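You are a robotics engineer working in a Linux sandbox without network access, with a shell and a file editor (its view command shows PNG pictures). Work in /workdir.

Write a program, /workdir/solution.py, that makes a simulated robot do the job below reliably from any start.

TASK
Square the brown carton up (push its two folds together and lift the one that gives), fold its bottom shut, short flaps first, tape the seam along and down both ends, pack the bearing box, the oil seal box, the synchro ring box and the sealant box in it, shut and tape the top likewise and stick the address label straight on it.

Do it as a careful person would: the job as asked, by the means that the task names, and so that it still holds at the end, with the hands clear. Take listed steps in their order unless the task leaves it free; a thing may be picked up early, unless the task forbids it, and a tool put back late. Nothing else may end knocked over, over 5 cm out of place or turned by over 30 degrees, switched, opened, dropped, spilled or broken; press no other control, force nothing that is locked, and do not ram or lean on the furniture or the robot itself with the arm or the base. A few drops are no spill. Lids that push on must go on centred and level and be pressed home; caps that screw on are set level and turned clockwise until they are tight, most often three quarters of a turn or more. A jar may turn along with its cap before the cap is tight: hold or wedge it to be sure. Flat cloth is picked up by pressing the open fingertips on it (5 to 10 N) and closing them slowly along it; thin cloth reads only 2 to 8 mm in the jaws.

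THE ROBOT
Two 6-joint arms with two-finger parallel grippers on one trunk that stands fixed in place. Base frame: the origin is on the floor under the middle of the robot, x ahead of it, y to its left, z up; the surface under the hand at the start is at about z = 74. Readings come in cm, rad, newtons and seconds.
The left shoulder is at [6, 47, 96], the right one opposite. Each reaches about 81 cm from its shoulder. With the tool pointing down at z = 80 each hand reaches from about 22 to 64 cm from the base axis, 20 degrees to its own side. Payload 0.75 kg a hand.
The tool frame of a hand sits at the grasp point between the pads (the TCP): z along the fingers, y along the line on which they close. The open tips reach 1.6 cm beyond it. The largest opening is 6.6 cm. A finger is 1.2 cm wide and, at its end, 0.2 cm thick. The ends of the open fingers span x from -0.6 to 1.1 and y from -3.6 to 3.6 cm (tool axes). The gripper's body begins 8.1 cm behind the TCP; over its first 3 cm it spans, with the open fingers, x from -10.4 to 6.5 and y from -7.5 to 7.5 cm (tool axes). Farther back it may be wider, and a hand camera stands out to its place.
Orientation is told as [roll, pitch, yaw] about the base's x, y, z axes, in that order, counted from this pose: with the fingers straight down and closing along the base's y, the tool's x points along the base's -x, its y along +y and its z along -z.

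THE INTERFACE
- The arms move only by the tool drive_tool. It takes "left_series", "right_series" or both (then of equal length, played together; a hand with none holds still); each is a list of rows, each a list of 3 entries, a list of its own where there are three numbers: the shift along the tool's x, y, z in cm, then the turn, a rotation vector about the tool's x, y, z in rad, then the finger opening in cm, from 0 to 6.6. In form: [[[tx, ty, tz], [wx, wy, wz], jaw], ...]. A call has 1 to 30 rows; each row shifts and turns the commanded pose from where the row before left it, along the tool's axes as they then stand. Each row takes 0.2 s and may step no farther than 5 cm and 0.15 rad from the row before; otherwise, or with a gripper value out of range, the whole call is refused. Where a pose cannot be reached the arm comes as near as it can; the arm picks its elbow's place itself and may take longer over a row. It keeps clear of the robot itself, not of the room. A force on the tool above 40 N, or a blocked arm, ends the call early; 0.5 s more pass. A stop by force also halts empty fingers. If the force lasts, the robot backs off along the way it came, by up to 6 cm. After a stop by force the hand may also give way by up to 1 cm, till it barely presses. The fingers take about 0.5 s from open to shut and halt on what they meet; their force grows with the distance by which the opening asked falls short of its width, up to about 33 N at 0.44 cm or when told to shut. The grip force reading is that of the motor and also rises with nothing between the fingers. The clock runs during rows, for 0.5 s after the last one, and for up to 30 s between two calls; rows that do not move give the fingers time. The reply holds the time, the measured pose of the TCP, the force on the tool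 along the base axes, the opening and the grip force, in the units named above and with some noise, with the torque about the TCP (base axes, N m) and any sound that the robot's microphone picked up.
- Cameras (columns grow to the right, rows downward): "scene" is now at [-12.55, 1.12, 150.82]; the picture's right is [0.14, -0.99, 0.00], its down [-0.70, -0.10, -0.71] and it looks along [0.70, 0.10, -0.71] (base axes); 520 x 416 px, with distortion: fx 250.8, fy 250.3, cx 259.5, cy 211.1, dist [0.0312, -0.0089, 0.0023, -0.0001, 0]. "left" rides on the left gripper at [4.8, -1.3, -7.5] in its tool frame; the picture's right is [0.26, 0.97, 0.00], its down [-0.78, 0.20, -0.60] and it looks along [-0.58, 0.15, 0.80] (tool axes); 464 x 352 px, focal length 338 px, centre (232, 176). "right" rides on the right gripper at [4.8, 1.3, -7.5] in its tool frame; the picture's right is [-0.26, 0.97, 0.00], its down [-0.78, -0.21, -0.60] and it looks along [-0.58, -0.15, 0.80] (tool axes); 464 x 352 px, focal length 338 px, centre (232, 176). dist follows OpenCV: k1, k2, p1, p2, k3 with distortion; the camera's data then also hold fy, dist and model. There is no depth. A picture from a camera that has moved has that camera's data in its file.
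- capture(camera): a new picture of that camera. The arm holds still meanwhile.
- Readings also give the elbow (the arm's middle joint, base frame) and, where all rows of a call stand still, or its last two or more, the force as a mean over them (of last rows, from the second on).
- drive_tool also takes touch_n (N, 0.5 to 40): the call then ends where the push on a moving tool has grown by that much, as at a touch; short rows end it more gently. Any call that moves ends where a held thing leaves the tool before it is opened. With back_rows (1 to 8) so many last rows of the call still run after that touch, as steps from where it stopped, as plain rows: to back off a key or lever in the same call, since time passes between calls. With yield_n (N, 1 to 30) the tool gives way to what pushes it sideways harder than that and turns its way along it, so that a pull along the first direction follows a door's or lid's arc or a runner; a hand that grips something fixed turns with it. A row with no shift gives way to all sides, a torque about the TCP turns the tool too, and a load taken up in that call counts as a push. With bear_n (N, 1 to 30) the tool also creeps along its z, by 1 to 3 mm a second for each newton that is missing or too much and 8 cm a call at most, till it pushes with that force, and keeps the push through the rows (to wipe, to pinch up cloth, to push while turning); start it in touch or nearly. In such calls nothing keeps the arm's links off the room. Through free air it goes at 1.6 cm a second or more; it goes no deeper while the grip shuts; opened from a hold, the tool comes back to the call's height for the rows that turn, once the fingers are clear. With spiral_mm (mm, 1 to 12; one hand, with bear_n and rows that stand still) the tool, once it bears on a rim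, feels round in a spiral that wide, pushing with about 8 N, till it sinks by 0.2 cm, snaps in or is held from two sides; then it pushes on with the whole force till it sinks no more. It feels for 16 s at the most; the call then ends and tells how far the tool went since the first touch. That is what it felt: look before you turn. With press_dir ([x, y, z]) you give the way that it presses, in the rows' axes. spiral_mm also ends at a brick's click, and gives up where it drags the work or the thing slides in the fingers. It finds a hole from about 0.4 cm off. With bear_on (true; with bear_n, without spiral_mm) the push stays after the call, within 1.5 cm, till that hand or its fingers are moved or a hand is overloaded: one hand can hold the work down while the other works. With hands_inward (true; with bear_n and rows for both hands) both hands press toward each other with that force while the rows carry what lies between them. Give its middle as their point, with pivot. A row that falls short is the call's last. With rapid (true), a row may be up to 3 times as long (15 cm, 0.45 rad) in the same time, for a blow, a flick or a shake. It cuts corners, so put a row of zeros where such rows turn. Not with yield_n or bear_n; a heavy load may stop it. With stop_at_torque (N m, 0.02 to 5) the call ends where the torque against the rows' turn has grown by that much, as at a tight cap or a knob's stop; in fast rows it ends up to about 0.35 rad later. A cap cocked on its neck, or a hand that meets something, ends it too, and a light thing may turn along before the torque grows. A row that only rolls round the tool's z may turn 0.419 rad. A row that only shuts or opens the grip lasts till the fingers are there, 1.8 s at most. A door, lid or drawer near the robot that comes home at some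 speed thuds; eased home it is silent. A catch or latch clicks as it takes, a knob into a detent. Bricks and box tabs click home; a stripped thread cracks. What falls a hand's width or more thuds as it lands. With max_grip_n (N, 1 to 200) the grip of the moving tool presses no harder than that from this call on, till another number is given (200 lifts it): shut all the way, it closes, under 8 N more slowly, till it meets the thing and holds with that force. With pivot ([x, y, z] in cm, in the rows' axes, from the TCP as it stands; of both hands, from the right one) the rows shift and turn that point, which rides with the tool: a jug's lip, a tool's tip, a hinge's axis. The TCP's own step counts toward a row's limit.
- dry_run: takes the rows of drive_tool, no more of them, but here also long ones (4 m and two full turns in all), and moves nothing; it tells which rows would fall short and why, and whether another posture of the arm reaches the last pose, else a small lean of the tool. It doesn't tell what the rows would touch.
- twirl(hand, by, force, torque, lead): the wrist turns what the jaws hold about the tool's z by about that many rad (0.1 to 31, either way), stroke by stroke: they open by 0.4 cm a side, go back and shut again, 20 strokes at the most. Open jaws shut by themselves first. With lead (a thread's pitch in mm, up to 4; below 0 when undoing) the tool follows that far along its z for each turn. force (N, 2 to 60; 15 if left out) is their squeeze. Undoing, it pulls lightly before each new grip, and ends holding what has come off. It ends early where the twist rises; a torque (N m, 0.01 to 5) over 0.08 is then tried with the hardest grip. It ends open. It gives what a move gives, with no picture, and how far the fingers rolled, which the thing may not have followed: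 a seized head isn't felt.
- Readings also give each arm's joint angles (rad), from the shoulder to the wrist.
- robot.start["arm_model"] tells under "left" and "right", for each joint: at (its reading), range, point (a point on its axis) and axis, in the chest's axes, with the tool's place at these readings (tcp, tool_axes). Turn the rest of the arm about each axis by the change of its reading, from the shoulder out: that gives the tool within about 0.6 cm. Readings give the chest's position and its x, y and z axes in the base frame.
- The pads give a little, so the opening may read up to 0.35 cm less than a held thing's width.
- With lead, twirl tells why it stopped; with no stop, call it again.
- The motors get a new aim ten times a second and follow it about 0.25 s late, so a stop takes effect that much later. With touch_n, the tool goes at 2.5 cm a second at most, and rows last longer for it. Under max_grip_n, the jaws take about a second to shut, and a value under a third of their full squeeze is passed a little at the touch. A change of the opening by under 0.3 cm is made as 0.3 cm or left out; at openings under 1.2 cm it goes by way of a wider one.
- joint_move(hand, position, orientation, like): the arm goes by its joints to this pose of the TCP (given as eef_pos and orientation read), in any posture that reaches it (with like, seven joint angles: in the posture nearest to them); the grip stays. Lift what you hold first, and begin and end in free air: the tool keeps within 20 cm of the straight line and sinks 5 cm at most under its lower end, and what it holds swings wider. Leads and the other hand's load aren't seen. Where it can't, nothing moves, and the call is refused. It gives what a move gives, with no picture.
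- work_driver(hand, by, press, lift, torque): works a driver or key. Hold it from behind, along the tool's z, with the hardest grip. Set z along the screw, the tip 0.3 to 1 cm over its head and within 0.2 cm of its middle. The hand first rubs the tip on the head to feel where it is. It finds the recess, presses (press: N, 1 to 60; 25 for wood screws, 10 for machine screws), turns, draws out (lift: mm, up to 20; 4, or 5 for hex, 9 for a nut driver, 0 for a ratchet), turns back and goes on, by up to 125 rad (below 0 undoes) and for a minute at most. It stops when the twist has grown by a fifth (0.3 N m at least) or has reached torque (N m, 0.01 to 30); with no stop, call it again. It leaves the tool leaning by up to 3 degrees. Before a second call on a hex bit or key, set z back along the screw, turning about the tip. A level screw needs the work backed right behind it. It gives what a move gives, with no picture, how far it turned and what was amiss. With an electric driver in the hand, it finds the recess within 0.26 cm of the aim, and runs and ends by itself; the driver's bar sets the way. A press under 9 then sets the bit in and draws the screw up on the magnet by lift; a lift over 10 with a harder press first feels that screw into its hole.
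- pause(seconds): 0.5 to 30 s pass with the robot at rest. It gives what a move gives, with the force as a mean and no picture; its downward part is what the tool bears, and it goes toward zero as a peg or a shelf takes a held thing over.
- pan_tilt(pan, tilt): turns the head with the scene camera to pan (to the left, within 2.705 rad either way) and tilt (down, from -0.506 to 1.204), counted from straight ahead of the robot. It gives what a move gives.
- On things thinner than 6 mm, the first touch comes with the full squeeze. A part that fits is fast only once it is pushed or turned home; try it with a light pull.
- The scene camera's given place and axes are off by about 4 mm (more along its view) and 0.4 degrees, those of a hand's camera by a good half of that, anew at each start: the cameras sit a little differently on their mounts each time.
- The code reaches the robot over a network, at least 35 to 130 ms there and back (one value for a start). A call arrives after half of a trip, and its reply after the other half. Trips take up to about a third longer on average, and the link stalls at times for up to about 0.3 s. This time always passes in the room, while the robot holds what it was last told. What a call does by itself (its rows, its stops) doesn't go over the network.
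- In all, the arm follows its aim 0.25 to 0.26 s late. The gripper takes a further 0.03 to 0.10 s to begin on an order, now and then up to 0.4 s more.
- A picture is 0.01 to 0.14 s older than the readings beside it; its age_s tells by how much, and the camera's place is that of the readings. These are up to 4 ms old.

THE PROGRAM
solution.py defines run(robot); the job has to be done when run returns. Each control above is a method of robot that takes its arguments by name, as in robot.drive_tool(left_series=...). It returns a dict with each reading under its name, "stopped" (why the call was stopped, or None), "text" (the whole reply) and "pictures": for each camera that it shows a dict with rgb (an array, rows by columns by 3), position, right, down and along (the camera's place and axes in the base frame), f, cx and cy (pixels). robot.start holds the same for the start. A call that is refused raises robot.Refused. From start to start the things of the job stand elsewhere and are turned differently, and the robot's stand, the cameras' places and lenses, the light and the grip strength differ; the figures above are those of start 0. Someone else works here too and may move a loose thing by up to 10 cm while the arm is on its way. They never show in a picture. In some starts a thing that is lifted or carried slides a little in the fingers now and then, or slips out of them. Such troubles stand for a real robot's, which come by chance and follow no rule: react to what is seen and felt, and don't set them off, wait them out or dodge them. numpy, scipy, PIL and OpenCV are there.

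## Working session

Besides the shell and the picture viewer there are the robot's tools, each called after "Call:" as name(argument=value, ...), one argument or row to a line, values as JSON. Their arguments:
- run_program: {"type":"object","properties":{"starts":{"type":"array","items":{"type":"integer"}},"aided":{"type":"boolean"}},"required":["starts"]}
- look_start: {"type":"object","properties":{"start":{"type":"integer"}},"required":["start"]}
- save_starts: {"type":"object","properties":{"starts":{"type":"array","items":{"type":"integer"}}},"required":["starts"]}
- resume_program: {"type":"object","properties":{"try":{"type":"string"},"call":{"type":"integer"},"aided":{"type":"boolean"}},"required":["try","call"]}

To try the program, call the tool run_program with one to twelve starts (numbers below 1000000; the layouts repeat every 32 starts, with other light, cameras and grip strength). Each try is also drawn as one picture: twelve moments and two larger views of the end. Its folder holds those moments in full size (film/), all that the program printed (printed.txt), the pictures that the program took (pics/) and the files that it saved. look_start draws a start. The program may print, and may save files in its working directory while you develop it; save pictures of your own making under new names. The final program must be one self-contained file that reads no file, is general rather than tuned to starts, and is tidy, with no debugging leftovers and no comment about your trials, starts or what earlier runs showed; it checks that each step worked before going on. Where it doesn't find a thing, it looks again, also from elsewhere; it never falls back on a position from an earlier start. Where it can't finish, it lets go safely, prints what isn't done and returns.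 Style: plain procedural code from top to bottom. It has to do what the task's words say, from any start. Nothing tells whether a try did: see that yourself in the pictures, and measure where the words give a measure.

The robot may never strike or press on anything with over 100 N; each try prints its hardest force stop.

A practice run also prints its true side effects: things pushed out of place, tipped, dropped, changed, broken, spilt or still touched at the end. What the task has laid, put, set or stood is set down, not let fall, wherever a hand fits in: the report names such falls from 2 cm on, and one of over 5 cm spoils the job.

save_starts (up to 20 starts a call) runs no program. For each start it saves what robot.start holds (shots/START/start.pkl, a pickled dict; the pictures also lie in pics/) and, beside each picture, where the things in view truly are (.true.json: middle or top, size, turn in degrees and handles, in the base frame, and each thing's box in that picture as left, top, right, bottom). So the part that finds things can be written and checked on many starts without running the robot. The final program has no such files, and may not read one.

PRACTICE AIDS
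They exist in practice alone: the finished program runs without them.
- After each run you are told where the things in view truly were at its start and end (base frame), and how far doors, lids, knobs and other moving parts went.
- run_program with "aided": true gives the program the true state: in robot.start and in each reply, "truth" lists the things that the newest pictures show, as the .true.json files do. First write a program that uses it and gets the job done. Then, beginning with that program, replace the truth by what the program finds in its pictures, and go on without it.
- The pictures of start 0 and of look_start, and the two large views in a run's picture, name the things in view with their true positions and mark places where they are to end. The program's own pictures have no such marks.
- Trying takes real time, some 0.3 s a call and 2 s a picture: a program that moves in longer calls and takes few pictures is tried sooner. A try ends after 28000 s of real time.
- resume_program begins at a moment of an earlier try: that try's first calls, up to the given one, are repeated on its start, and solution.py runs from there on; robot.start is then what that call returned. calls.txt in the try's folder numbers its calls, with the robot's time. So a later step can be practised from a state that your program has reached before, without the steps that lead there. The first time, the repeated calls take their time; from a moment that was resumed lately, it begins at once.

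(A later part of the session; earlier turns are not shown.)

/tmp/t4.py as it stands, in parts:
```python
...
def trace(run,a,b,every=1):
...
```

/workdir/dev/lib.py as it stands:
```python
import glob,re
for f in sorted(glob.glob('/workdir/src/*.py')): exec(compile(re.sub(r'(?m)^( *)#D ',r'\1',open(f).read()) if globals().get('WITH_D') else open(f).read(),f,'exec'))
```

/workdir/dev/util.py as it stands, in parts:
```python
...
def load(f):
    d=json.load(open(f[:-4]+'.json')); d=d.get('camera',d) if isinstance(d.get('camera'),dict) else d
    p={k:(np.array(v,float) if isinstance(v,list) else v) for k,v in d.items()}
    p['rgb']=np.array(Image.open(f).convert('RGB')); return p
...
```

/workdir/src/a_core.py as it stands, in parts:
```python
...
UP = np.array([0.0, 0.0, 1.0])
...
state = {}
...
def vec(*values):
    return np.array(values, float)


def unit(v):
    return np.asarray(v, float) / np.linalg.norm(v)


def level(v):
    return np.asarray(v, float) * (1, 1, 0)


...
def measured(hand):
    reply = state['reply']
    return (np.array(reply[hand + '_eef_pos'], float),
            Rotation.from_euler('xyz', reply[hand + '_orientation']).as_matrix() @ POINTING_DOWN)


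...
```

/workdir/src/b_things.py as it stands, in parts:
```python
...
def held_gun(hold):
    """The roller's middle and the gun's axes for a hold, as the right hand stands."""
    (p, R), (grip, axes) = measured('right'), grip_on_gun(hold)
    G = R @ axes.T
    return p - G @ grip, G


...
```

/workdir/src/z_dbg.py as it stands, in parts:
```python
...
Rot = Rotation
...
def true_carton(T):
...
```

```bash
cd /workdir; cat /tmp/t4.py; ls runs/090_start2 runs/090_start2/pics | head -80 | tr '\n' ' '; sed -n 1,181p src/b_things.py
```

```text
exec(open('/workdir/dev/vis.py').read())
def trace(run,a,b,every=1):
    D=pickle.load(open(glob.glob('/workdir/runs/%s'%run)[0]+'/log.pkl','rb')); C=None; texts=set()
    for n,name,aim,args,out,*_ in D['calls']:
        T={t['name'].replace('brown carton ',''):t for t in out.get('truth',[])}
        try: o,R,th=true_carton(T); C=o+R@vec(11+7.5*np.cos(th),0,7.5*np.sin(th)); f=unit(level(R[:,0]))*np.sign(R[0,0])
        except Exception: pass
        if a<=n<=b and 'right_eef_pos' in out and 'red tape gun' in T and n%every==0:
            state['reply']=out; p,R=measured('right'); t=T['red tape gun']; B=np.stack([f,np.cross(UP,f),UP])
            d = vec(*t['centre']) - vec(*t['handles'][0]); Gm=held_gun(vec(18,0,0))[1]
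            G = Rot.align_vectors([d, Gm[:, 1]], [vec(9.35, 1.7, 0), vec(0, 1, 0)], weights=[10, 1])[0].as_matrix()
            r=B@(vec(*t['centre'])+G@vec(14.15,-5.05,0)-C-5.4*UP); x=B@G[:,0]; z=B@G[:,2]
            print(n,'roller',r.round(1),'lean %.0f side %.0f'%(np.degrees(np.arctan2(x[0],-x[2])),np.degrees(np.arcsin(x[1]))),'F',(B@vec(*out['right_contact_force'])).round(0),'lag',(B@(p-aim['right'][0])).round(1),out['right_finger_gap'],t.get('yaw'),t.get('tilt'))
            texts|={l.split(':')[0] for l in out['text'].split('\n')}
    return texts
if __name__=='__main__':
    trace('089_start12',166,184); print(); print(trace('089_start20',227,245))
runs/090_start2: calls.txt film film.png log.pkl out.txt pics printed.txt solution.py  runs/090_start2/pics: 000_left.json 000_left.png 000_right.json 000_right.png 000_scene.json 000_scene.png 005_scene.json 005_scene.png 006_scene.json 006_scene.png 007_scene.json 007_scene.png 008_scene.json 008_scene.png 009_scene.json 009_scene.png 010_scene.json 010_scene.png 016_scene.json 016_scene.png 036_scene.json 036_scene.png 054_scene.json 054_scene.png 064_scene.json 064_scene.png 065_scene.json 065_scene.png 068_scene.json 068_scene.png 086_scene.json 086_scene.png 087_scene.json 087_scene.png 093_scene.json 093_scene.png 115_scene.json 115_scene.png 119_scene.json 119_scene.png 138_scene.json 138_scene.png 142_scene.json 142_scene.png 162_scene.json 162_scene.png 165_scene.json 165_scene.png 169_scene.json 169_scene.png 182_scene.json 182_scene.png 184_scene.json 184_scene.png 188_scene.json 188_scene.png 198_right.json 198_right.png 203_right.json 203_right.png 204_scene.json 204_scene.png 207_right.json 207_right.png 235_right.json 235_right.png 247_right.json 247_right.png 273_right.json 

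# ---------------------------------------------------------------- seeing the other things

# For each box: its colour and size, where it goes along the carton, and how high what it lies on there is
BOXES = {'bearing box': ('blue', (5.2, 5.2, 2.2), -6.3, 0.0),
         'oil seal box': ('yellow', (5.5, 5.5, 2.0), 0.0, 0.0),
         'synchro ring box': ('green', (5.6, 5.6, 3.0), 6.5, 0.0),
         'sealant box': ('red', (11.5, 3.4, 2.8), -3.0, 2.2)}
BOARD = (20.0, 26.0, 0.9)
LABEL_LENGTH, LABEL_WIDTH, FEEDER = 11.4, 7.6, (11.8, 12.0, 7.5)
# The tape gun's frame has its origin in the roller, x from the handle toward the roller and z along the roller.
ROLLER_RADIUS, GUN_HALF_WIDTH = 1.2, 2.9
HANDLE = cuboid((-22.8, 3.3, 0), (13.4, 2.2, 3.1))
ROLL = vec(-10.7, 6.05, 0)


def find_box(picture, name, region, floor=TABLE + BOARD[2]):
    """The middle of a box's top and its yaw, or None."""
    colour, size = BOXES[name][:2]
    mask = coloured(picture, colour)
    with_print = mask | cv2.dilate(mask, np.ones((9, 9))) & (picture['hsv'][..., 1] < 0.18)
    found = []
    for spot in patches(picture, mask, floor + size[2] / 2, region, 3.6, 45):
        spot = (patches(picture, with_print, spot[2], (*spot[:2], size[0] / 2 + 3), 3.6, 45) + [spot])[0]
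        middle, yaw, share = fit_place(picture, rigid(cuboid(size[2] / 2 * UP, size)), level(spot) + floor * UP, 0.0, 0.3,
                                       np.pi / (4 if size[0] == size[1] else 2), 0.3)
        inside, around = (middle + outline(cuboid(size[2] / 2 * UP, np.add(size, margin)), picture['position'] - middle)[0]
                          @ turn(UP, yaw).T for margin in (-0.8, 4.0))
        found.append((share + share_in(picture, with_print, inside) - 2 * share_in(picture, mask, around),
                      middle + size[2] * UP, yaw))
    best = max(found, key=lambda entry: entry[0], default=(0,))
    #D if DBGV: print(name, [(round(f[0],2), f[1][:2].round()) for f in found])
    return best[1:] if best[0] > 0.35 else None


def find_board(picture, tops):
    """The board that the boxes lie on."""
    middle = level(np.mean(tops, 0)) + TABLE * UP
    return fit_place(picture, rigid(cuboid(BOARD[2] / 2 * UP, BOARD)[-1:]), middle, 0.0, 3.0, np.pi / 2)[:2]


def find_gun(picture, region):
    """The roller's middle and the axes of the gun as it lies on the table, or None."""
    def model(eye):
        return joined((outline(HANDLE - ROLL, eye), circle(2.65 * UP, 5.35), circle(2.65 * UP, 3.6),
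                       circle(2.65 * UP - ROLL, ROLLER_RADIUS, 8)))

    red, orange = coloured(picture, 'red'), coloured(picture, 'orange')
    for hub in patches(picture, red, TABLE + 5.5, region, 0, 40):
        if share_in(picture, orange, circle(hub, 4.5)[0]) > 0.5:
            middle, yaw, share = fit_place(picture, model, level(hub) + (TABLE + GUN_HALF_WIDTH) * UP, 0.0, 2.0, 0.9, 0.7)
            G = turn(UP, yaw)
            #D if DBGV: print('gun', share, share_in(picture, red, middle + (0.8 * HANDLE[-1] + 0.2 * HANDLE[-1].mean(0) - ROLL) @ G.T))
            if share > 0.25:
                return middle - G @ ROLL, G
    return None


def grip_on_gun(hold):
    """The hand's pose in the gun's frame. A hold is the TCP's distance from the roller, and how far the handle at
    the TCP and the roller lie beyond the TCP along the fingers."""
    swing = np.arcsin(np.clip((hold[2] - hold[1]) / hold[0], -0.9, 0.9))
    return vec(-hold[0], 3.3, hold[1]), (turn((0, 1, 0), swing) @ POINTING_DOWN).T


def held_gun(hold):
    """The roller's middle and the gun's axes for a hold, as the right hand stands."""
    (p, R), (grip, axes) = measured('right'), grip_on_gun(hold)
    G = R @ axes.T
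    return p - G @ grip, G


def see_handle(hold):
    """The hold on the gun as the hand's camera sees it, or None."""
    picture = look('right')
    p, R = measured('right')
    front = np.array([(x, 3.3 + y * side, z) for x in (-24.5, -16.1) for side in (-1, 1) for y, z in ((0.8, 1.55), (1.1, 1.2), (1.1, -1.2))])

    def corners(trial):
        grip, axes = grip_on_gun(trial)
        return p + trial[4] * R[:, 1] + (front - grip) @ (R @ turn(UP, trial[3]) @ axes.T).T

    red = cv2.morphologyEx(coloured(picture, 'red') & (picture['hsv'][..., 1] > 0.55), cv2.MORPH_OPEN, np.ones((9, 9)))
    rims = [rim[:, 0] for rim in cv2.findContours(red, cv2.RETR_EXTERNAL, cv2.CHAIN_APPROX_NONE)[0] if rim[..., 1].min() < 3]
    rim = max(rims, key=len, default=[])
    if len(rim) < 300:
        return None
    found, miss = fit_silhouette(picture, rim[rim.min(1) > 3][::4], corners, np.r_[hold, 0, 0], vec(1, 1, 3, 0.1, 0.2))
    #D print('   handle', found.round(2), 'miss %.1f' % miss)
    return found[:3] if miss < 3 else None


def see_held_gun(hold):
    """The hold on the gun as the scene camera sees it, edge on, and the share of its outline that is found."""
    picture = look()
    roller, G = held_gun(hold)
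    edges = [outline(HANDLE, (picture['position'] - roller) @ G), line((0.8, -0.9, -2.4), (0.8, -0.9, 2.4), 8)]
    for side in (-2.4, 2.4):
        edges += [line((0, -1.2, side), (-6, 1, side), 8), line((-7, 2, side), (-13, 1, side), 8)]
    points, pieces = joined(edges)

    def model(trial):
        roller, G = held_gun(trial)
        return roller + points @ G.T, pieces @ G.T

    return max((fit_edges(picture, model, hold + vec(0, 0, aside), vec(0.8, 0.8, 1.5), (2.5, 1.0)) for aside in (-2.5, 0, 2.5)),
               key=lambda fit: fit[1])


def see_box_closely(hand, name, top, yaw):
    """The middle of a box's top and its yaw as a hand's camera sees it from close by, or None."""
    picture = look(hand)
    colour, size = BOXES[name][:2]
    body = cuboid(-size[2] / 2 * UP, size)[-2:].reshape(-1, 3)
    corners = lambda place, margin=0.0: place[:3] + (body + margin * level(np.sign(body))) @ turn(UP, place[3]).T
    near = np.zeros(picture['rgb'].shape[:2], np.uint8)
    cv2.fillConvexPoly(near, cv2.convexHull(project(picture, corners(np.r_[top, yaw], 2.5)).astype(np.int32)), 1)
    mask = cv2.morphologyEx(coloured(picture, colour) & near, cv2.MORPH_OPEN, np.ones((5, 5)))
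    if mask.sum() < 3 * pixels_per_cm(picture, top) ** 2:
        return None
    cv2.fillConvexPoly(near, cv2.convexHull(cv2.findNonZero(mask)), 2)
    rim = np.argwhere((near == 2) & ndimage.binary_dilation(near < 2) & (cv2.dilate(mask, np.ones((5, 5))) > 0))[::4, ::-1]
    place, miss = fit_silhouette(picture, rim, corners, np.r_[top, yaw], vec(2, 2, 0.5, 0.3))
    #D if DBGV: print('close', name, place - np.r_[top, yaw], 'miss %.1f' % miss, len(rim))
    return (place[:3], place[3]) if miss < 4 else None


def find_label(picture, z, region, yaw=0.0):
    """The middle of the label, lying level at a height, and the direction of its length; or None."""
    white, face = whitish(picture), cuboid((0, 0, 0), (LABEL_LENGTH, LABEL_WIDTH, 0))[-1:]
    found = []
    for spot in patches(picture, white, z, region, 1.2, 86):
        middle, angle, share = fit_place(picture, rigid(face, 0.7), spot, yaw, 2.0, 0.7, 0.5)
        inside, around = (middle + outline(face * scale, picture['position'])[0] @ turn(UP, angle).T for scale in (0.85, 1.3))
        found.append((share + share_in(picture, white, inside) - 2 * share_in(picture, white, around), middle, heading(angle)))
    best = max(found, key=lambda entry: entry[0], default=(0,))
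    #D if DBGV: print('label', [(round(f[0],2), f[1][:2].round()) for f in found])
    return best[1:] if best[0] > 0.7 else None


def see_gun(free_hands=HANDS):
    roller, G = state['gun'] = seek('the tape gun', lambda picture: find_gun(picture, (50, -48, 30)), free_hands)
    state['obstacles']['gun'] = (roller + G @ vec(-7.4, 5.1, 0), G, (17.2, 12.6, 2 * GUN_HALF_WIDTH))
    state['obstacles']['handle'] = (roller + G @ HANDLE.mean((0, 1)), G, np.ptp(HANDLE, axis=(0, 1)))


def see_label():
    middle, along = state['label'] = seek('the label', lambda picture: find_label(picture, TABLE + FEEDER[2], (63, 6, 28)))
    state['obstacles']['feeder'] = (middle + 2.6 * along - FEEDER[2] / 2 * UP, turn(UP, bearing(along)), FEEDER)


def loose_box(picture, name):
    """The middle of a box's top and its yaw, on the board or on the table; or None."""
    found = find_box(picture, name, (44, 6, 38))
    if found and 'board' in state['obstacles'] and plan_distance(found[0], 'board') > 1:
        found = find_box(picture, name, (*found[0][:2], 10), TABLE)
    inside = found and np.abs((found[0] - state['carton']['place']) @ turn(UP, state['carton']['yaw']))[:2] < (12, 8.5)
    return None if found is None or inside.all() else found


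def see_box(name):
    return seek('the ' + name, lambda picture: loose_box(picture, name))


def survey():
    """Take the arms out of view and find everything."""
    for hand in HANDS:
        park(hand)
    turn_head(HEAD_PAN)
    calibrate()
    state['carton'] = dict.fromkeys(FLAP_NAMES + ('lower',), 0.0)
    state['carton'].update(walls=2.0, attitude=LYING, place=vec(43, -22, TABLE), yaw=-1.5)
    note_carton(seek('the carton', lambda picture: find_carton(picture, {}, 20.0, 0.75)))
    see_gun()
    see_label()
    picture = look()
    tops = [(loose_box(picture, name) or see_box(name))[0] for name in BOXES]
    middle, yaw = find_board(picture, tops)
    state['obstacles']['board'] = (middle + 2 * UP, turn(UP, yaw), BOARD[:2] + (4.0,))
    #D print('gun', state['obstacles']['gun'][0], 'label', state['label'][0], 'board', middle, np.degrees(yaw).round())
```

```bash
cd /workdir; python3 - <<'E'
exec(open('/tmp/t4.py').read().split("if __name__")[0])
trace('090_start2',186,243)
D=pickle.load(open('/workdir/runs/090_start2/log.pkl','rb'))
for c in D['calls']:
    if 186<=c[0]<=243:
        h=[l for l in c[4]['text'].split('\n') if l.startswith('heard')]
        if h: print(c[0],h)
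print(D['truth'].keys())
E
cat runs/090_start2/printed.txt | cut -c1-400 | head -30; ls runs/090_start2/film
```

```text
186 roller [12.8  0.9 -6.9] lean 4 side 4 F [11.  3. -6.] lag [ 0.7 -0.5 -2.6] 2.18 34.0 93
187 roller [12.7  0.9 -6.8] lean 6 side 4 F [18.  5. -7.] lag [ 1.5 -1.  -3.3] 2.21 31.0 94
188 roller [12.7  0.7 -6.8] lean 7 side 6 F [16.  6. -7.] lag [ 1.3 -0.9 -3.3] 2.21 39.0 96
189 roller [12.6  1.  -6.2] lean 7 side 6 F [16.  5. -9.] lag [ 1.6 -1.2 -3.4] 2.23 36.0 96
190 roller [12.7  1.1 -5.8] lean 9 side 6 F [17.  5. -8.] lag [ 1.6 -1.1 -3.2] 2.28 30.0 96
191 roller [12.7  1.1 -5.8] lean 11 side 6 F [17.  5. -6.] lag [ 1.6 -1.2 -3.1] 2.35 26.0 96
192 roller [12.6  1.  -5.8] lean 12 side 5 F [18.  5. -7.] lag [ 1.7 -1.2 -2.9] 2.4 23.0 96
193 roller [12.5  1.3 -6. ] lean 13 side 6 F [18.  4. -7.] lag [ 1.9 -1.3 -2.9] 2.41 21.0 96
194 roller [12.6  1.  -6. ] lean 14 side 6 F [19.  6. -7.] lag [ 2.1 -1.3 -2.9] 2.45 19.0 96
195 roller [12.6  1.3 -6. ] lean 14 side 6 F [18.  4. -8.] lag [ 2.1 -1.4 -2.9] 2.45 19.0 96
196 roller [12.6  1.3 -5.4] lean 15 side 6 F [  7.   2. -10.] lag [ 1.9 -1.3 -3.5] 2.45 18.0 96
197 roller [12.8  1.4 -3.7] lean 16 side 6 F [  7.   3. -10.] lag [ 1.9 -1.3 -3.7] 2.45 19.0 96
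198 roller [12.6  1.4 -2.2] lean 15 side 6 F [  8.   1. -11.] lag [ 2.  -1.2 -3.6] 2.45 20.0 97
199 roller [12.6  2.3 -0.2] lean 8 side 7 F [-11.  -5.  -4.] lag [ 0.4 -0.4 -1.7] 2.31 41.0 97
200 roller [12.4  1.9 -0.1] lean 8 side 7 F [17.  6. -4.] lag [ 1.1 -0.1 -3.2] 2.26 38.0 97
201 roller [9.  1.  1.5] lean 8 side 6 F [12.  5. -2.] lag [ 1.1 -0.2 -2.6] 2.19 28.0 95
202 roller [8.4 0.9 1. ] lean 12 side 5 F [ 6.  3. 12.] lag [ 0.3 -0.1  1.1] 2.18 20.0 95
203 roller [8.2 1.  1. ] lean 14 side 4 F [ 7.  4. 10.] lag [ 0.5 -0.1  1. ] 2.18 9.0 93
204 roller [ 6.2 -0.1  1. ] lean 16 side 0 F [ 8.  3. 12.] lag [ 0.6 -0.3  1.3] 2.18 -3.0 90
205 roller [ 5.8 -0.   1.1] lean 25 side -1 F [7. 3. 9.] lag [ 0.6 -0.2  0.7] 2.35 -6.0 89
206 roller [5.  0.1 1. ] lean 32 side -0 F [7. 2. 7.] lag [ 0.6 -0.2  0.4] 2.5 -5.0 89
207 roller [ 4.7 -0.3  1. ] lean 32 side 0 F [3. 3. 7.] lag [0.2 0.  0.5] 2.52 -3.0 90
208 roller [ 4.7 -0.3  1. ] lean 32 side 0 F [4. 3. 7.] lag [0.2 0.  0.5] 2.52 -3.0 90
209 roller [ 4.9 -0.3  1. ] lean 33 side 0 F [4. 3. 8.] lag [0.2 0.  0.5] 2.52 -3.0 90
211 roller [ 2.  -0.1  1. ] lean 32 side 5 F [6. 4. 5.] lag [ 0.6 -0.1 -0.1] 2.53 5.0 94
212 roller [-0.6  0.2  1.1] lean 34 side 6 F [6. 3. 3.] lag [ 0.5  0.  -0.2] 2.53 7.0 95
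213 roller [-3.1  0.   1. ] lean 35 side 6 F [6. 4. 2.] lag [ 0.3  0.1 -0.3] 2.53 6.0 95
214 roller [-5.3 -0.   1.1] lean 37 side 6 F [6. 5. 3.] lag [ 0.4  0.1 -0.4] 2.53 5.0 95
215 roller [-6.7  0.1  1.1] lean 38 side 6 F [6. 5. 1.] lag [ 0.3  0.1 -0.4] 2.53 5.0 95
216 roller [-7.4 -0.   1.1] lean 39 side 6 F [6. 5. 1.] lag [ 0.4  0.1 -0.1] 2.53 5.0 95
217 roller [-8.8 -0.1  1. ] lean 38 side 6 F [5. 5. 3.] lag [ 0.2  0.  -0. ] 2.53 5.0 95
218 roller [-9.3  0.1  1.1] lean 39 side 6 F [4. 4. 6.] lag [0.4 0.  0.3] 2.53 5.0 95
219 roller [-18.7  -0.9  -1.5] lean 18 side 4 F [ 3.  6. -6.] lag [ 0.1  0.1 -1.4] 2.3 9.0 94
220 roller [-16.4  -0.6  -2.1] lean 34 side 5 F [ 0. -1.  2.] lag [ 0.1 -0.1 -0.6] 2.3 6.0 96
222 roller [-15.4  -2.7  -4.2] lean 44 side -3 F [ 1.  0. -0.] lag [ 0.  -0.1 -0.4] 2.3 -8.0 90
223 roller [-14.3  -3.2  -5.1] lean 47 side -4 F [-0. -1.  2.] lag [-0.  -0.1 -0.6] 2.3 -9.0 89
224 roller [-13.   -3.4  -5.3] lean 47 side -4 F [-2. -4.  0.] lag [-0.1 -0.4 -1.1] 2.3 -10.0 89
225 roller [-12.8  -3.4  -5.2] lean 48 side -4 F [-1. -4. -0.] lag [-0.1 -0.4 -1. ] 2.3 -9.0 89
226 roller [-12.6  -3.   -5.2] lean 47 side -4 F [-3. -6. -2.] lag [-0.2 -0.5 -1.2] 2.28 -9.0 89
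227 roller [-12.6  -2.8  -5.1] lean 47 side -4 F [-5. -6. -2.] lag [-0.6 -0.3 -1.2] 2.28 -9.0 90
228 roller [-12.5  -2.8  -5.4] lean 45 side -3 F [-5. -6. -1.] lag [-0.7 -0.3 -1.2] 2.31 -8.0 90
229 roller [-12.8  -2.7  -5.9] lean 43 side -3 F [-6. -6. -1.] lag [-0.9 -0.3 -1.2] 2.36 -8.0 90
230 roller [-12.7  -2.7  -5.8] lean 42 side -3 F [-6. -6. -3.] lag [-1.3 -0.2 -1.1] 2.41 -8.0 90
231 roller [-12.6  -2.4  -6.2] lean 40 side -2 F [-7. -7. -3.] lag [-1.4 -0.2 -1. ] 2.48 -7.0 90
232 roller [-12.7  -2.3  -6.6] lean 39 side -2 F [-10.  -7.  -0.] lag [-1.8 -0.1 -1.1] 2.5 -7.0 90
233 roller [-12.6  -2.2  -6.5] lean 39 side -1 F [-10.  -8.   1.] lag [-2.2  0.1 -1.1] 2.52 -6.0 90
234 roller [-12.7  -2.2  -6.5] lean 39 side -1 F [-7. -2. -4.] lag [-2.2  0.3 -1. ] 2.52 -6.0 90
235 roller [-12.6  -2.   -6.6] lean 39 side -1 F [-7.  2.  3.] lag [-2.3  0.5 -0. ] 2.53 -5.0 91
236 roller [-13.4  -2.   -8.4] lean 39 side -1 F [-10.  -0.   7.] lag [-2.9  0.7  0. ] 2.55 -5.0 90
237 roller [-15.7  -1.7  -8.6] lean 27 side -1 F [-13.  -1.  -3.] lag [-3.3  0.8 -0.8] 2.53 -4.0 90
238 roller [-16.2  -1.3  -7.1] lean 17 side 0 F [-11.  -0.  -0.] lag [-2.9  1.  -0.8] 2.55 -2.0 91
239 roller [-16.2  -1.4  -5.3] lean 8 side 1 F [-13.  -3.   6.] lag [-2.3  0.9 -0.1] 2.55 5.0 92
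240 roller [-16.7  -1.5  -4.7] lean 1 side 0 F [-13.  -2.   7.] lag [-2.3  0.9  0.3] 2.64 43.0 91
241 roller [-18.6  -1.6  -7.7] lean 20 side 2 F [ 5.  9. -7.] lag [ 0.2  0.1 -1.4] 2.36 2.0 92
242 roller [-20.8  -3.8  -5.9] lean 21 side 5 F [ 4.  8. -8.] lag [ 0.1  0.2 -1.2] 2.36 10.0 94
243 roller [-21.4 -11.4  -3.5] lean 23 side 6 F [ 4.  6. -2.] lag [ 0.2  0.2 -0.8] 2.36 12.0 95
197 ['heard: rip']
202 ['heard: snap, rip']
204 ['heard: rip']
206 ['heard: rip']
211 ['heard: rip']
212 ['heard: rip']
213 ['heard: rip']
214 ['heard: rip']
216 ['heard: rip']
218 ['heard: rip']
230 ['heard: snap']
dict_keys(['bearing box', 'inside', 'oil seal box', 'synchro ring box', 'sealant box', 'address label', 'front bottom flap', 'back bottom flap', 'right bottom flap', 'back wall', 'right wall', 'left top flap', 'back top flap', 'right top flap', 'red tape gun', 'label feeder'])
Stopped, as the short flaps do not stay under the long one. Not done: shutting and taping its bottom, turning it over, opening its top, packing the bearing box, packing the oil seal box, packing the s
00_0s.png
01_13s.png
02_53s.png
03_93s.png
04_128s.png
05_184s.png
06_245s.png
07_304s.png
08_345s.png
09_392s.png
10_425s.png
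11_474s.png
```

```bash
cd /workdir; cat dev/mont.py | head -30; ls runs/090_start2/pics | grep png | tail -12 | tr '\n' ' '; for r in 089_start12 089_start20 089_start15; do echo $r; grep -E "nom|^tape|far tail" runs/$r/out.txt | cut -c1-200; done
```

```text
import sys,glob
from PIL import Image,ImageDraw
# usage: mont.py cols scale files...   (hand pictures are turned upright with env ROT=1)
import os
cols=int(sys.argv[1]); sc=float(sys.argv[2]); fs=sys.argv[3:]
ims=[]
crop=os.environ.get('CROP')
for f in fs:
    im=Image.open(f).convert('RGB')
    if os.environ.get('ROT') and ('left' in f or 'right' in f): im=im.rotate(180)
    if crop and ('scene' in f or 'film' in f): im=im.crop(tuple(map(int,crop.split(','))))
    s=sc*(float(os.environ.get('SS',1)) if ('scene' in f or 'film' in f) else 1)
    im=im.resize((int(im.width*s),int(im.height*s)),Image.LANCZOS)
    ImageDraw.Draw(im).text((3,3),os.path.basename(f)[:-4],fill=(255,0,255))
    ims.append(im)
w=max(i.width for i in ims);h=max(i.height for i in ims)
rows=(len(ims)+cols-1)//cols
W=Image.new('RGB',(w*min(cols,len(ims)),h*rows))
for k,im in enumerate(ims): W.paste(im,((k%cols)*w,(k//cols)*h))
W.save(os.environ.get('OUT','/workdir/pics/a.png')); print(W.size)
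285_scene.png 286_scene.png 289_scene.png 293_scene.png 316_scene.png 319_scene.png 321_scene.png 330_scene.png 333_scene.png 342_scene.png 346_scene.png 369_scene.png 089_start12
#160 hover nom [ 14.1 -12.5  -1.9] true [ 15.1 -13.   -1.8] trim [ 0.1 -0.   1.7] gap 2.19 hold [18.4  1.   0.6] c [40.7 -9.9 86.6] yaw 178 up 0/-90 th 90 bB90 fB88 lB90 rB90
#165 beside nom [12.4  0.  -5.4] true [13.3 -0.6 -5.5] trim [-0.4 -0.1  3.2] gap 2.19 hold [18.4  1.   0.6] c [40.7 -9.9 86.6] yaw 178 up 0/-90 th 90 bB90 fB88 lB90 rB90
#171 wall 8.2 nom [ 9.5 -0.1 -5. ] true [12.8 -0.5 -5.2] trim [-0.4  1.1  2.8] gap 2.32 hold [18.4  1.   0.6] c [40.7 -9.9 86.6] yaw 178 up 0/-90 th 90 bB90 fB88 lB90 rB90
#176 on 8.2 nom [8.6 0.4 0.4] true [11.9  0.1  0.4] trim [-0.4  0.6  3. ] gap 2.32 hold [18.4  1.   0.6] c [ 40.7 -10.   86.6] yaw 178 up 0/-90 th 90 bB90 fB88 lB90 rB90
#179 over nom [ 9.3 -0.5  0.4] true [12.  -0.9  0.6] trim [-1.2  0.5  2.5] gap 2.25 hold [18.4  1.   0.6] c [40.7 -9.9 86.6] yaw 178 up 0/-90 th 90 bB90 fB88 lB90 rB90
#184 top nom [ 1.6 -0.1  0.9] true [ 2.6 -2.9  1.2] trim [-0.5  0.2  0.1] gap 2.16 hold [18.9  0.7  3.8] c [40.7 -9.9 86.6] yaw 178 up 0/-90 th 90 bB90 fB88 lB90 rB90
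#193 top nom [-12.7  -0.1   0.1] true [-10.1  -5.2   1.3] trim [-0.4 -0.1 -0.1] gap 2.32 hold [19.   0.6  4.9] c [40.7 -9.9 86.6] yaw 178 up 0/-90 th 90 bB90 fB88 lB90 rB90
#198 lean nom [-13.6   0.5  -1.2] true [-14.2  -4.7  -1.9] trim [ 0.5 -0.   0.8] gap 2.16 hold [19.   0.6  4.9] c [40.7 -9.9 86.6] yaw 178 up 0/-90 th 90 bB90 fB88 lB90 rB90
#206 wall 8.2 nom [-9.   0.4 -1.8] true [-11.8  -6.1  -3.9] trim [ 0.5 -0.   1.3] gap 2.37 hold [19.   0.6  4.9] c [ 41.6 -10.   86.6] yaw -179 up 0/-90 th 90 bB90 fB88 lB90 rB90
#208 on 8.0 nom [-8.8  0.2 -4. ] true [-11.5  -6.4  -5.9] trim [ 0.5 -0.4  0.6] gap 2.37 hold [19.   0.6  4.9] c [ 41.5 -10.   86.6] yaw -179 up 0/-90 th 90 bB90 fB88 lB90 rB90
#214 away nom [-16.5 -11.8  -1.6] true [-19.  -17.6  -1.9] trim [-0.2 -0.1  0.8] gap 2.35 hold [19.   0.6  4.9] c [ 42.9 -10.3  86.6] yaw -176 up 0/-90 th 90 bB90 fB88 lB90 rB90
tape [0.24, 0.24, 0.0]
089_start20
#221 hover nom [ 14.4 -12.9  -2.6] true [ 14.  -12.6  -2.1] trim [0.3 0.  1.6] gap 2.18 hold [19.4 -0.3  0.7] c [41.2 -8.8 86.6] yaw 171 up 0/-90 th 89 bB83 fB80 lB89 rB89
#226 beside nom [12.5  0.  -4.9] true [12.2  0.1 -4.3] trim [-0.5 -0.1  3.4] gap 2.18 hold [19.4 -0.3  0.7] c [41.2 -8.8 86.6] yaw 171 up 0/-90 th 89 bB83 fB80 lB89 rB89
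#232 wall 8.2 nom [10.5 -0.2 -4.9] true [11.8 -0.2 -4.3] trim [-0.3  1.5  2.7] gap 2.28 hold [19.4 -0.3  0.7] c [41.2 -8.8 86.6] yaw 171 up 0/-90 th 89 bB83 fB80 lB89 rB89
#237 on 8.6 nom [ 8.9  0.4 -0.3] true [11.1  0.6  0.3] trim [-0.4  0.4  3.5] gap 2.34 hold [19.4 -0.3  0.7] c [41.2 -8.8 86.6] yaw 171 up 0/-90 th 89 bB83 fB80 lB89 rB89
#240 over nom [10.4 -1.   0.2] true [11.  -0.2  0.9] trim [-1.8  1.   3. ] gap 2.24 hold [19.4 -0.3  0.7] c [41.2 -8.8 86.6] yaw 171 up 0/-90 th 89 bB83 fB80 lB89 rB89
#245 top nom [ 3.  -1.   0.9] true [ 2.9 -0.1  1.4] trim [-1.4  0.6  0.6] gap 2.17 hold [19.4 -0.3  0.7] c [41.2 -8.9 86.6] yaw 171 up 0/-90 th 89 bB86 fB87 rB90
#254 top nom [-12.8   0.2   0.3] true [-11.8   0.    1.4] trim [-0.2 -0.2 -0.5] gap 2.24 hold [19.4 -0.3  0.7] c [40.7 -8.9 87. ] yaw 171 up -2/-88 th 89 bB88 fB87 rB90
#259 lean nom [-13.7   0.1  -2.1] true [-14.8   0.4  -1.3] trim [-0.2  0.1  0.7] gap 2.17 hold [19.4 -0.3  0.7] c [41.6 -9.  86.6] yaw 172 up 0/-90 th 89 bB88 fB87 rB90
#268 wall 7.0 nom [-8.2 -0.  -2. ] true [-9.4  0.3 -1.2] trim [-0.2  0.4  1.6] gap 2.17 hold [19.4 -0.3  0.7] c [45.3 -9.6 86.6] yaw 173 up 0/-90 th 89 bB88 fB87 rB90
#270 on 6.0 nom [-6.6  0.2 -3.9] true [-7.8  0.7 -3.1] trim [-0.2  0.3  1.4] gap 2.17 hold [19.4 -0.3  0.7] c [46.9 -9.9 86.6] yaw 173 up -0/-90 th 89 bB88 fB87 rB90
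#276 away nom [-16.6 -11.7  -1.3] true [-17.1 -11.4  -0.5] trim [-0.  -0.3  1.1] gap 2.17 hold [19.4 -0.3  0.7] c [47.3 -9.9 86.6] yaw 174 up 0/-90 th 89 bB88 fB87 rB90
tape [0.81, 0.81, 0.0]
089_start15
#203 hover nom [ 14.  -11.4  -1.4] true [ 14.9 -11.1  -1.2] trim [ 0.2 -0.2  1.8] gap 2.16 hold [18.  -0.8  1.9] c [ 41.6 -13.2  86.6] yaw 176 up -0/-90 th 89 bB90 fB88 fT-3 lB90 rB90
#208 beside nom [12.4  0.1 -5.2] true [13.1  0.2 -5.1] trim [-0.5 -0.1  3.1] gap 2.16 hold [18.  -0.8  1.9] c [ 41.6 -13.2  86.6] yaw 176 up 0/-90 th 89 bB90 fB88 fT-3 rB90
#215 wall 7.6 nom [ 8.6 -0.1 -5. ] true [11.1  1.1 -4.9] trim [-0.4  1.   2.7] gap 2.27 hold [18.  -0.8  1.9] c [ 40.1 -12.9  86.6] yaw 179 up -0/-90 th 89 bB90 fB88 fT-4 rB90
#220 on 7.1 nom [7.9 0.3 0.3] true [10.6  1.6  0.3] trim [-0.4  0.9  3. ] gap 2.3 hold [18.  -0.8  1.9] c [ 40.1 -12.9  86.6] yaw 179 up -0/-90 th 89 bB90 fB88 fT-4 rB90
#223 over nom [ 9.7 -0.6 -1.1] true [11.3  1.4 -1.1] trim [-1.1  0.5  2.4] gap 2.2 hold [18.  -0.8  1.9] c [ 40.  -12.9  86.6] yaw 179 up -0/-90 th 89 bB90 fB88 fT-4 rB90
#228 top nom [1.6 0.2 1. ] true [3.  0.7 1.1] trim [-0.6  0.  -0.3] gap 2.2 hold [18.2 -0.9  4. ] c [ 40.  -13.4  86.6] yaw 179 up -0/-90 th 89 bB90 fB88 fT-7 rB90
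#237 top nom [-12.3  -0.    0.3] true [-9.7 -0.7  1. ] trim [-0.5  0.1 -1. ] gap 2.3 hold [18.3 -1.   5. ] c [ 40.  -13.8  86.5] yaw 179 up -0/-90 th 89 bB90 fB89 fT-10 rB90
#244 lean nom [-15.2   0.3  -2.2] true [-14.4  -0.2  -1.9] trim [0. 0. 0.] gap 2.16 hold [18.5 -1.   6. ] c [ 40.  -13.7  86.5] yaw 179 up 0/-90 th 89 bB90 fB89 fT-10 rB90
#254 wall 10.0 nom [-10.9   0.6  -2.1] true [-11.8  -0.   -3.3] trim [0. 0. 0.] gap 2.38 hold [18.5 -1.   6. ] c [ 42.2 -13.8  86.6] yaw -178 up 0/-90 th 89 bB90 fB89 fT-10 rB90
#258 on 10.2 nom [-8.5 -0.2 -2.6] true [-9.1 -1.5 -3.7] trim [0. 0. 0.] gap 2.38 hold [18.5 -1.   6. ] c [ 44.8 -14.3  86.6] yaw -179 up -0/-90 th 89 bB90 fB89 fT-5 rB90
#264 away nom [-16.7 -11.9  -1.9] true [-17.9 -11.1  -3.7] trim [ 0.  -0.1  0.3] gap 2.27 hold [18.5 -1.   6. ] c [ 44.8 -14.3  86.6] yaw -179 up -0/-90 th 89 bB90 fB89 fT-5 rB90
tape [1.0, 1.0, 0.0]
```

```bash
cd /workdir; CROP=190,190,370,350 python3 dev/mont.py 2 3.5 runs/090_start2/pics/285_scene.png runs/090_start2/pics/286_scene.png; ls start0/pics
```

```text
(1260, 560)
000_left.json
000_left.png
000_right.json
000_right.png
000_scene.json
000_scene.png
```

View /workdir/pics/a.png

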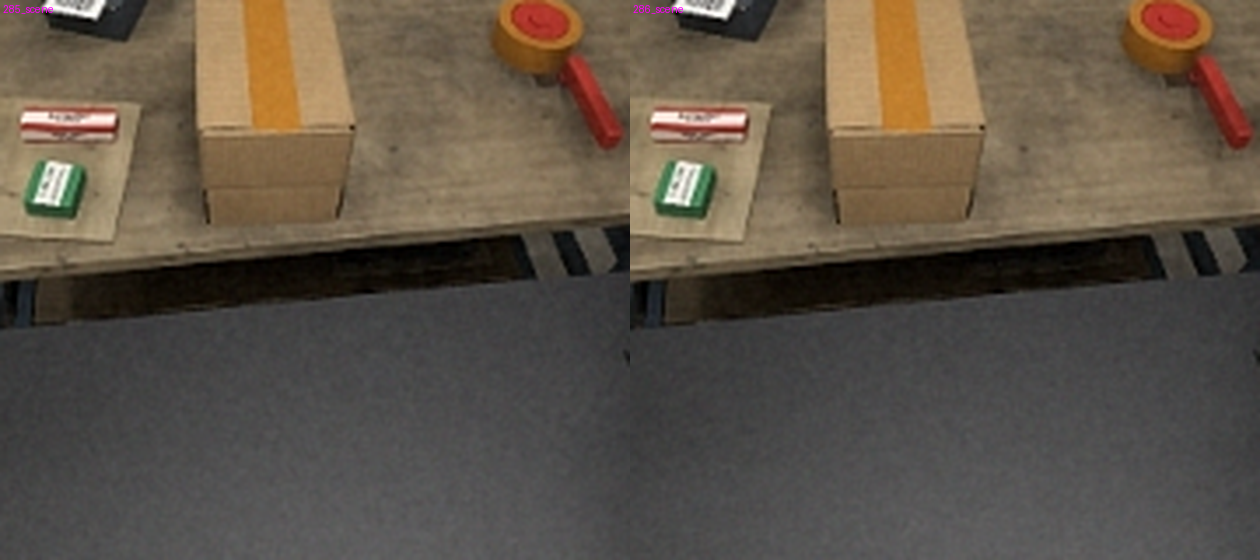

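```bash
cd /workdir; cat > /tmp/t5.py <<'E'
exec(open('/workdir/dev/vis.py').read())
def events(run):
    try: D=pickle.load(open('/workdir/runs/%s/log.pkl'%run,'rb'))
    except Exception as e: return
    C=None; rows=[]
    for n,name,aim,args,out,*_ in D['calls']:
        T={t['name'].replace('brown carton ',''):t for t in out.get('truth',[])}
        try: o,R,th=true_carton(T); C=o+R@vec(11+7.5*np.cos(th),0,7.5*np.sin(th)); f=unit(level(R[:,0]))*np.sign(R[0,0])
        except Exception: pass
        h=' '.join(l[6:] for l in out.get('text','').split('\n') if l.startswith('heard'))
        if C is not None and 'right_eef_pos' in out and 'red tape gun' in T:
            state['reply']=out; p,R=measured('right'); t=T['red tape gun']; B=np.stack([f,np.cross(UP,f),UP])
            d = vec(*t['centre']) - vec(*t['handles'][0]); Gm=held_gun(vec(18,0,0))[1]
            G = Rot.align_vectors([d, Gm[:, 1]], [vec(9.35, 1.7, 0), vec(0, 1, 0)], weights=[10, 1])[0].as_matrix()
            r=B@(vec(*t['centre'])+G@vec(14.15,-5.05,0)-C-5.4*UP); x=B@G[:,0]
            if abs(r[1])<8 and r[2]<5: rows.append((n,'%.1f,%.1f/%.0f%s'%(r[0],r[2],np.degrees(np.arctan2(x[0],-x[2])),('+' if 'rip' in h else '')+('SNAP' if 'snap' in h else '')),r))
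        elif 'rip' in h or 'snap' in h: rows.append((n,'?'+h,vec(0,0,0)))
    keep=[s for i,(n,s,r) in enumerate(rows) if i==0 or '+' in s or 'SNAP' in s or np.linalg.norm(r-rows[i-1][2])>0.8 or (i+1<len(rows) and (np.linalg.norm(r-rows[i+1][2])>0.8 or 'SNAP' in rows[i+1][1]))]
    if any('+' in s for s in keep): print(run,' '.join(keep),'\n')
for r in sys.argv[1:]: events(r)
E
python3 /tmp/t5.py $(ls runs | grep -E "^(075|076|080|081|089)_")
```

```text
075_start15 16.2,-2.4/14 14.4,-0.2/9 15.4,-0.3/12 15.3,-2.7/11 15.3,-4.6/11 15.0,-5.1/11 13.4,-6.9/9 12.7,-5.2/11 12.5,-4.1/13 12.5,-3.1/13 12.5,-2.1/11 12.7,-0.8/12 12.0,0.4/11 11.9,0.5/11 10.8,1.4/12 11.0,1.4/16 10.0,1.4/18 9.1,1.1/21+ 7.4,1.1/22 6.1,1.0/25+ 4.6,1.0/24+ 3.0,1.0/24+ 3.1,1.0/25 1.3,1.0/25+ -0.4,1.0/26+ -2.3,1.0/26+ -4.1,1.0/28+ -5.8,1.0/28+ -8.0,1.0/28+ -10.6,1.0/28+ -15.6,-0.9/22 -14.9,0.0/34 -14.3,-0.1/45 -13.9,-1.5/50 -12.7,-2.4/53 -12.6,-3.2/51+ -12.8,-4.2/47 -12.9,-5.0/46 -12.7,-5.5/47 -12.9,-6.4/47 -12.8,-7.6/48 -13.9,-8.4/39 -15.0,-7.3/27 -15.5,-6.6/20 -16.2,-6.4/28 -19.6,-5.9/32 

080_start15 15.1,-4.1/11 14.9,-5.4/11 14.7,-5.4/11 13.0,-6.2/9 12.6,-5.1/11 12.5,-4.3/11 12.7,-3.3/11 12.7,-2.1/11 12.6,-1.2/11 12.4,-0.1/11 12.0,0.5/10 11.8,1.3/13 11.3,1.3/16 10.0,1.4/18 9.1,1.1/20+ 7.9,1.1/23 6.2,1.0/24+ 5.0,1.0/25+ 3.6,1.0/25+ 3.8,1.0/26 1.5,1.0/25+ 0.6,1.0/28 -1.0,1.0/30+ -3.1,1.0/30+ -5.2,1.1/29+ -7.2,1.1/29+ -9.6,1.1/30 -14.9,-0.6/24 -14.3,-0.8/32 -12.8,-1.9/43 -12.5,-2.6/47 -12.5,-3.4/47 -12.5,-4.4/44+ -12.7,-5.2/43SNAP -12.8,-6.4/43 -12.7,-7.4/43 -13.7,-7.7/36 -14.6,-6.7/26 -15.1,-6.1/19 -15.9,-5.5/22 -18.8,-4.6/24 15.3,-3.9/11 15.0,-5.4/11 14.7,-5.6/11 12.9,-6.2/9 12.6,-5.0/11 12.7,-4.9/13 12.6,-3.8/14 12.7,-3.6/14+ 12.6,-2.1/15+ 12.8,-1.2/15 11.9,0.5/14+ 12.1,0.4/15 11.3,1.1/15 9.7,1.4/16 8.8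,1.4/19+ 8.0,1.3/21 7.2,1.0/24+ 5.4,1.0/26+ 4.5,1.0/27 3.8,1.0/30 2.3,1.1/31+ -0.1,1.0/30+ -2.0,1.0/30+ -4.1,1.0/30 -6.0,1.0/30+ -8.1,1.0/30+ -14.9,-0.3/19 -15.2,0.4/26 -15.0,0.0/34 -14.1,-2.3/43 -12.6,-3.1/49 -12.6,-3.4/49 -12.4,-4.6/47 -12.6,-5.9/44 -12.4,-6.6/45+SNAP -12.4,-7.6/45 -13.4,-7.6/38 -14.8,-7.1/26 -15.6,-6.6/19 -15.0,-6.4/24 -18.4,-5.2/25 

081_start15 15.5,-4.1/11 14.9,-5.2/11 14.0,-6.0/10 12.6,-5.6/10 12.7,-4.8/14+ 12.7,-4.7/17 12.7,-3.0/17+ 12.7,-1.9/18 12.7,-0.9/18 11.9,0.3/16 12.0,0.4/16 12.3,-0.2/18 11.7,0.5/21+ 11.4,1.0/27 6.9,1.2/24+ 6.6,1.2/29 4.8,1.1/29+ 4.9,1.2/29 2.2,1.2/29+ 0.1,1.1/31+ -1.9,1.2/32+ -4.6,1.2/32+ -6.7,1.2/31 -8.1,1.2/31+ -11.6,0.9/32+ -15.6,-2.7/28 -13.6,-2.3/40 -12.6,-2.8/46 -12.7,-3.6/45 -12.6,-4.2/43 -12.6,-5.0/43+ -12.4,-6.0/43SNAP -13.3,-6.8/37 -14.0,-6.1/26 -14.8,-5.5/17 -15.3,-5.1/24 -17.1,-4.8/25 

089_start12 15.5,-4.0/11 15.2,-5.2/11 14.5,-6.3/11 13.0,-5.5/11 12.7,-4.9/15+ 12.6,-4.7/19 12.8,-3.2/19+ 12.6,-2.4/18 12.8,-0.8/19+ 11.8,0.4/17 11.8,0.5/17+ 12.6,-0.4/21 11.8,0.6/24 6.5,1.4/18+ 6.4,1.5/23 5.0,1.2/26 2.4,1.2/26 2.3,1.2/26 -0.4,1.3/26 -2.5,1.3/27 -4.6,1.3/29SNAP -6.8,1.4/29 -8.5,1.4/30 -10.1,1.4/30 -16.6,-0.4/21 -16.3,-1.0/33 -16.3,-2.3/43 -14.4,-1.9/54 -13.3,-2.4/54 -13.1,-2.6/53 -12.9,-3.5/50 -13.3,-4.5/42 -13.0,-6.0/43 -14.5,-6.4/34 -15.3,-5.3/22 -15.1,-4.2/15 -19.6,-4.9/21 -22.2,-4.3/23 

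089_start15 15.4,-3.9/11 14.9,-5.1/11 14.1,-6.3/9 12.8,-5.0/10 12.5,-4.8/14+ 12.6,-4.2/17 12.5,-3.1/17+ 12.5,-2.1/17+ 12.7,-1.0/17 12.1,0.3/17+ 11.9,0.7/16 12.8,-1.1/21+ 10.5,1.2/23+ 7.1,1.2/21+ 6.4,1.2/26 4.4,1.2/27+ 4.5,1.2/27 1.8,1.2/27+ -0.2,1.2/28+ -2.1,1.2/30+ -5.0,1.2/29+ -7.1,1.2/29 -8.3,1.2/29+ -15.7,-1.3/18+ -13.8,-1.4/31 -13.3,-1.7/36 -12.5,-2.7/38 -12.7,-3.2/40SNAP -12.7,-3.2/40 -12.8,-3.3/44 -12.8,-3.8/45 -15.5,-5.9/34 -15.7,-5.3/26 -15.1,-4.8/22 -19.4,-5.1/24 -20.9,-4.5/27 -22.6,-3.7/28 

089_start20 16.0,-3.4/12 15.1,-5.0/12 14.2,-6.0/10 13.1,-4.3/12 12.8,-4.2/15+ 13.0,-4.0/19 12.7,-2.7/19+ 12.7,-1.4/19 12.3,0.3/18 12.1,0.4/18 12.1,1.3/18 12.0,0.3/20 12.0,0.9/24 5.8,1.7/20 5.5,1.6/22 5.0,1.4/26+SNAP 3.8,1.5/27 2.5,1.5/26+ 2.5,1.5/26 -1.3,1.5/26+ -2.7,1.5/27+ -5.1,1.5/27+ -7.3,1.4/28+ -9.1,1.4/28+ -10.2,1.0/28 -11.4,-1.1/28 -15.9,-0.5/34 -15.2,-1.2/45 -14.2,-1.2/51 -13.3,-1.0/54 -12.6,-1.1/54 -12.6,-2.2/54 -12.6,-3.0/53 -12.6,-4.3/45 -13.2,-4.0/28 -20.7,-2.8/33SNAP -22.6,-2.6/34 
```

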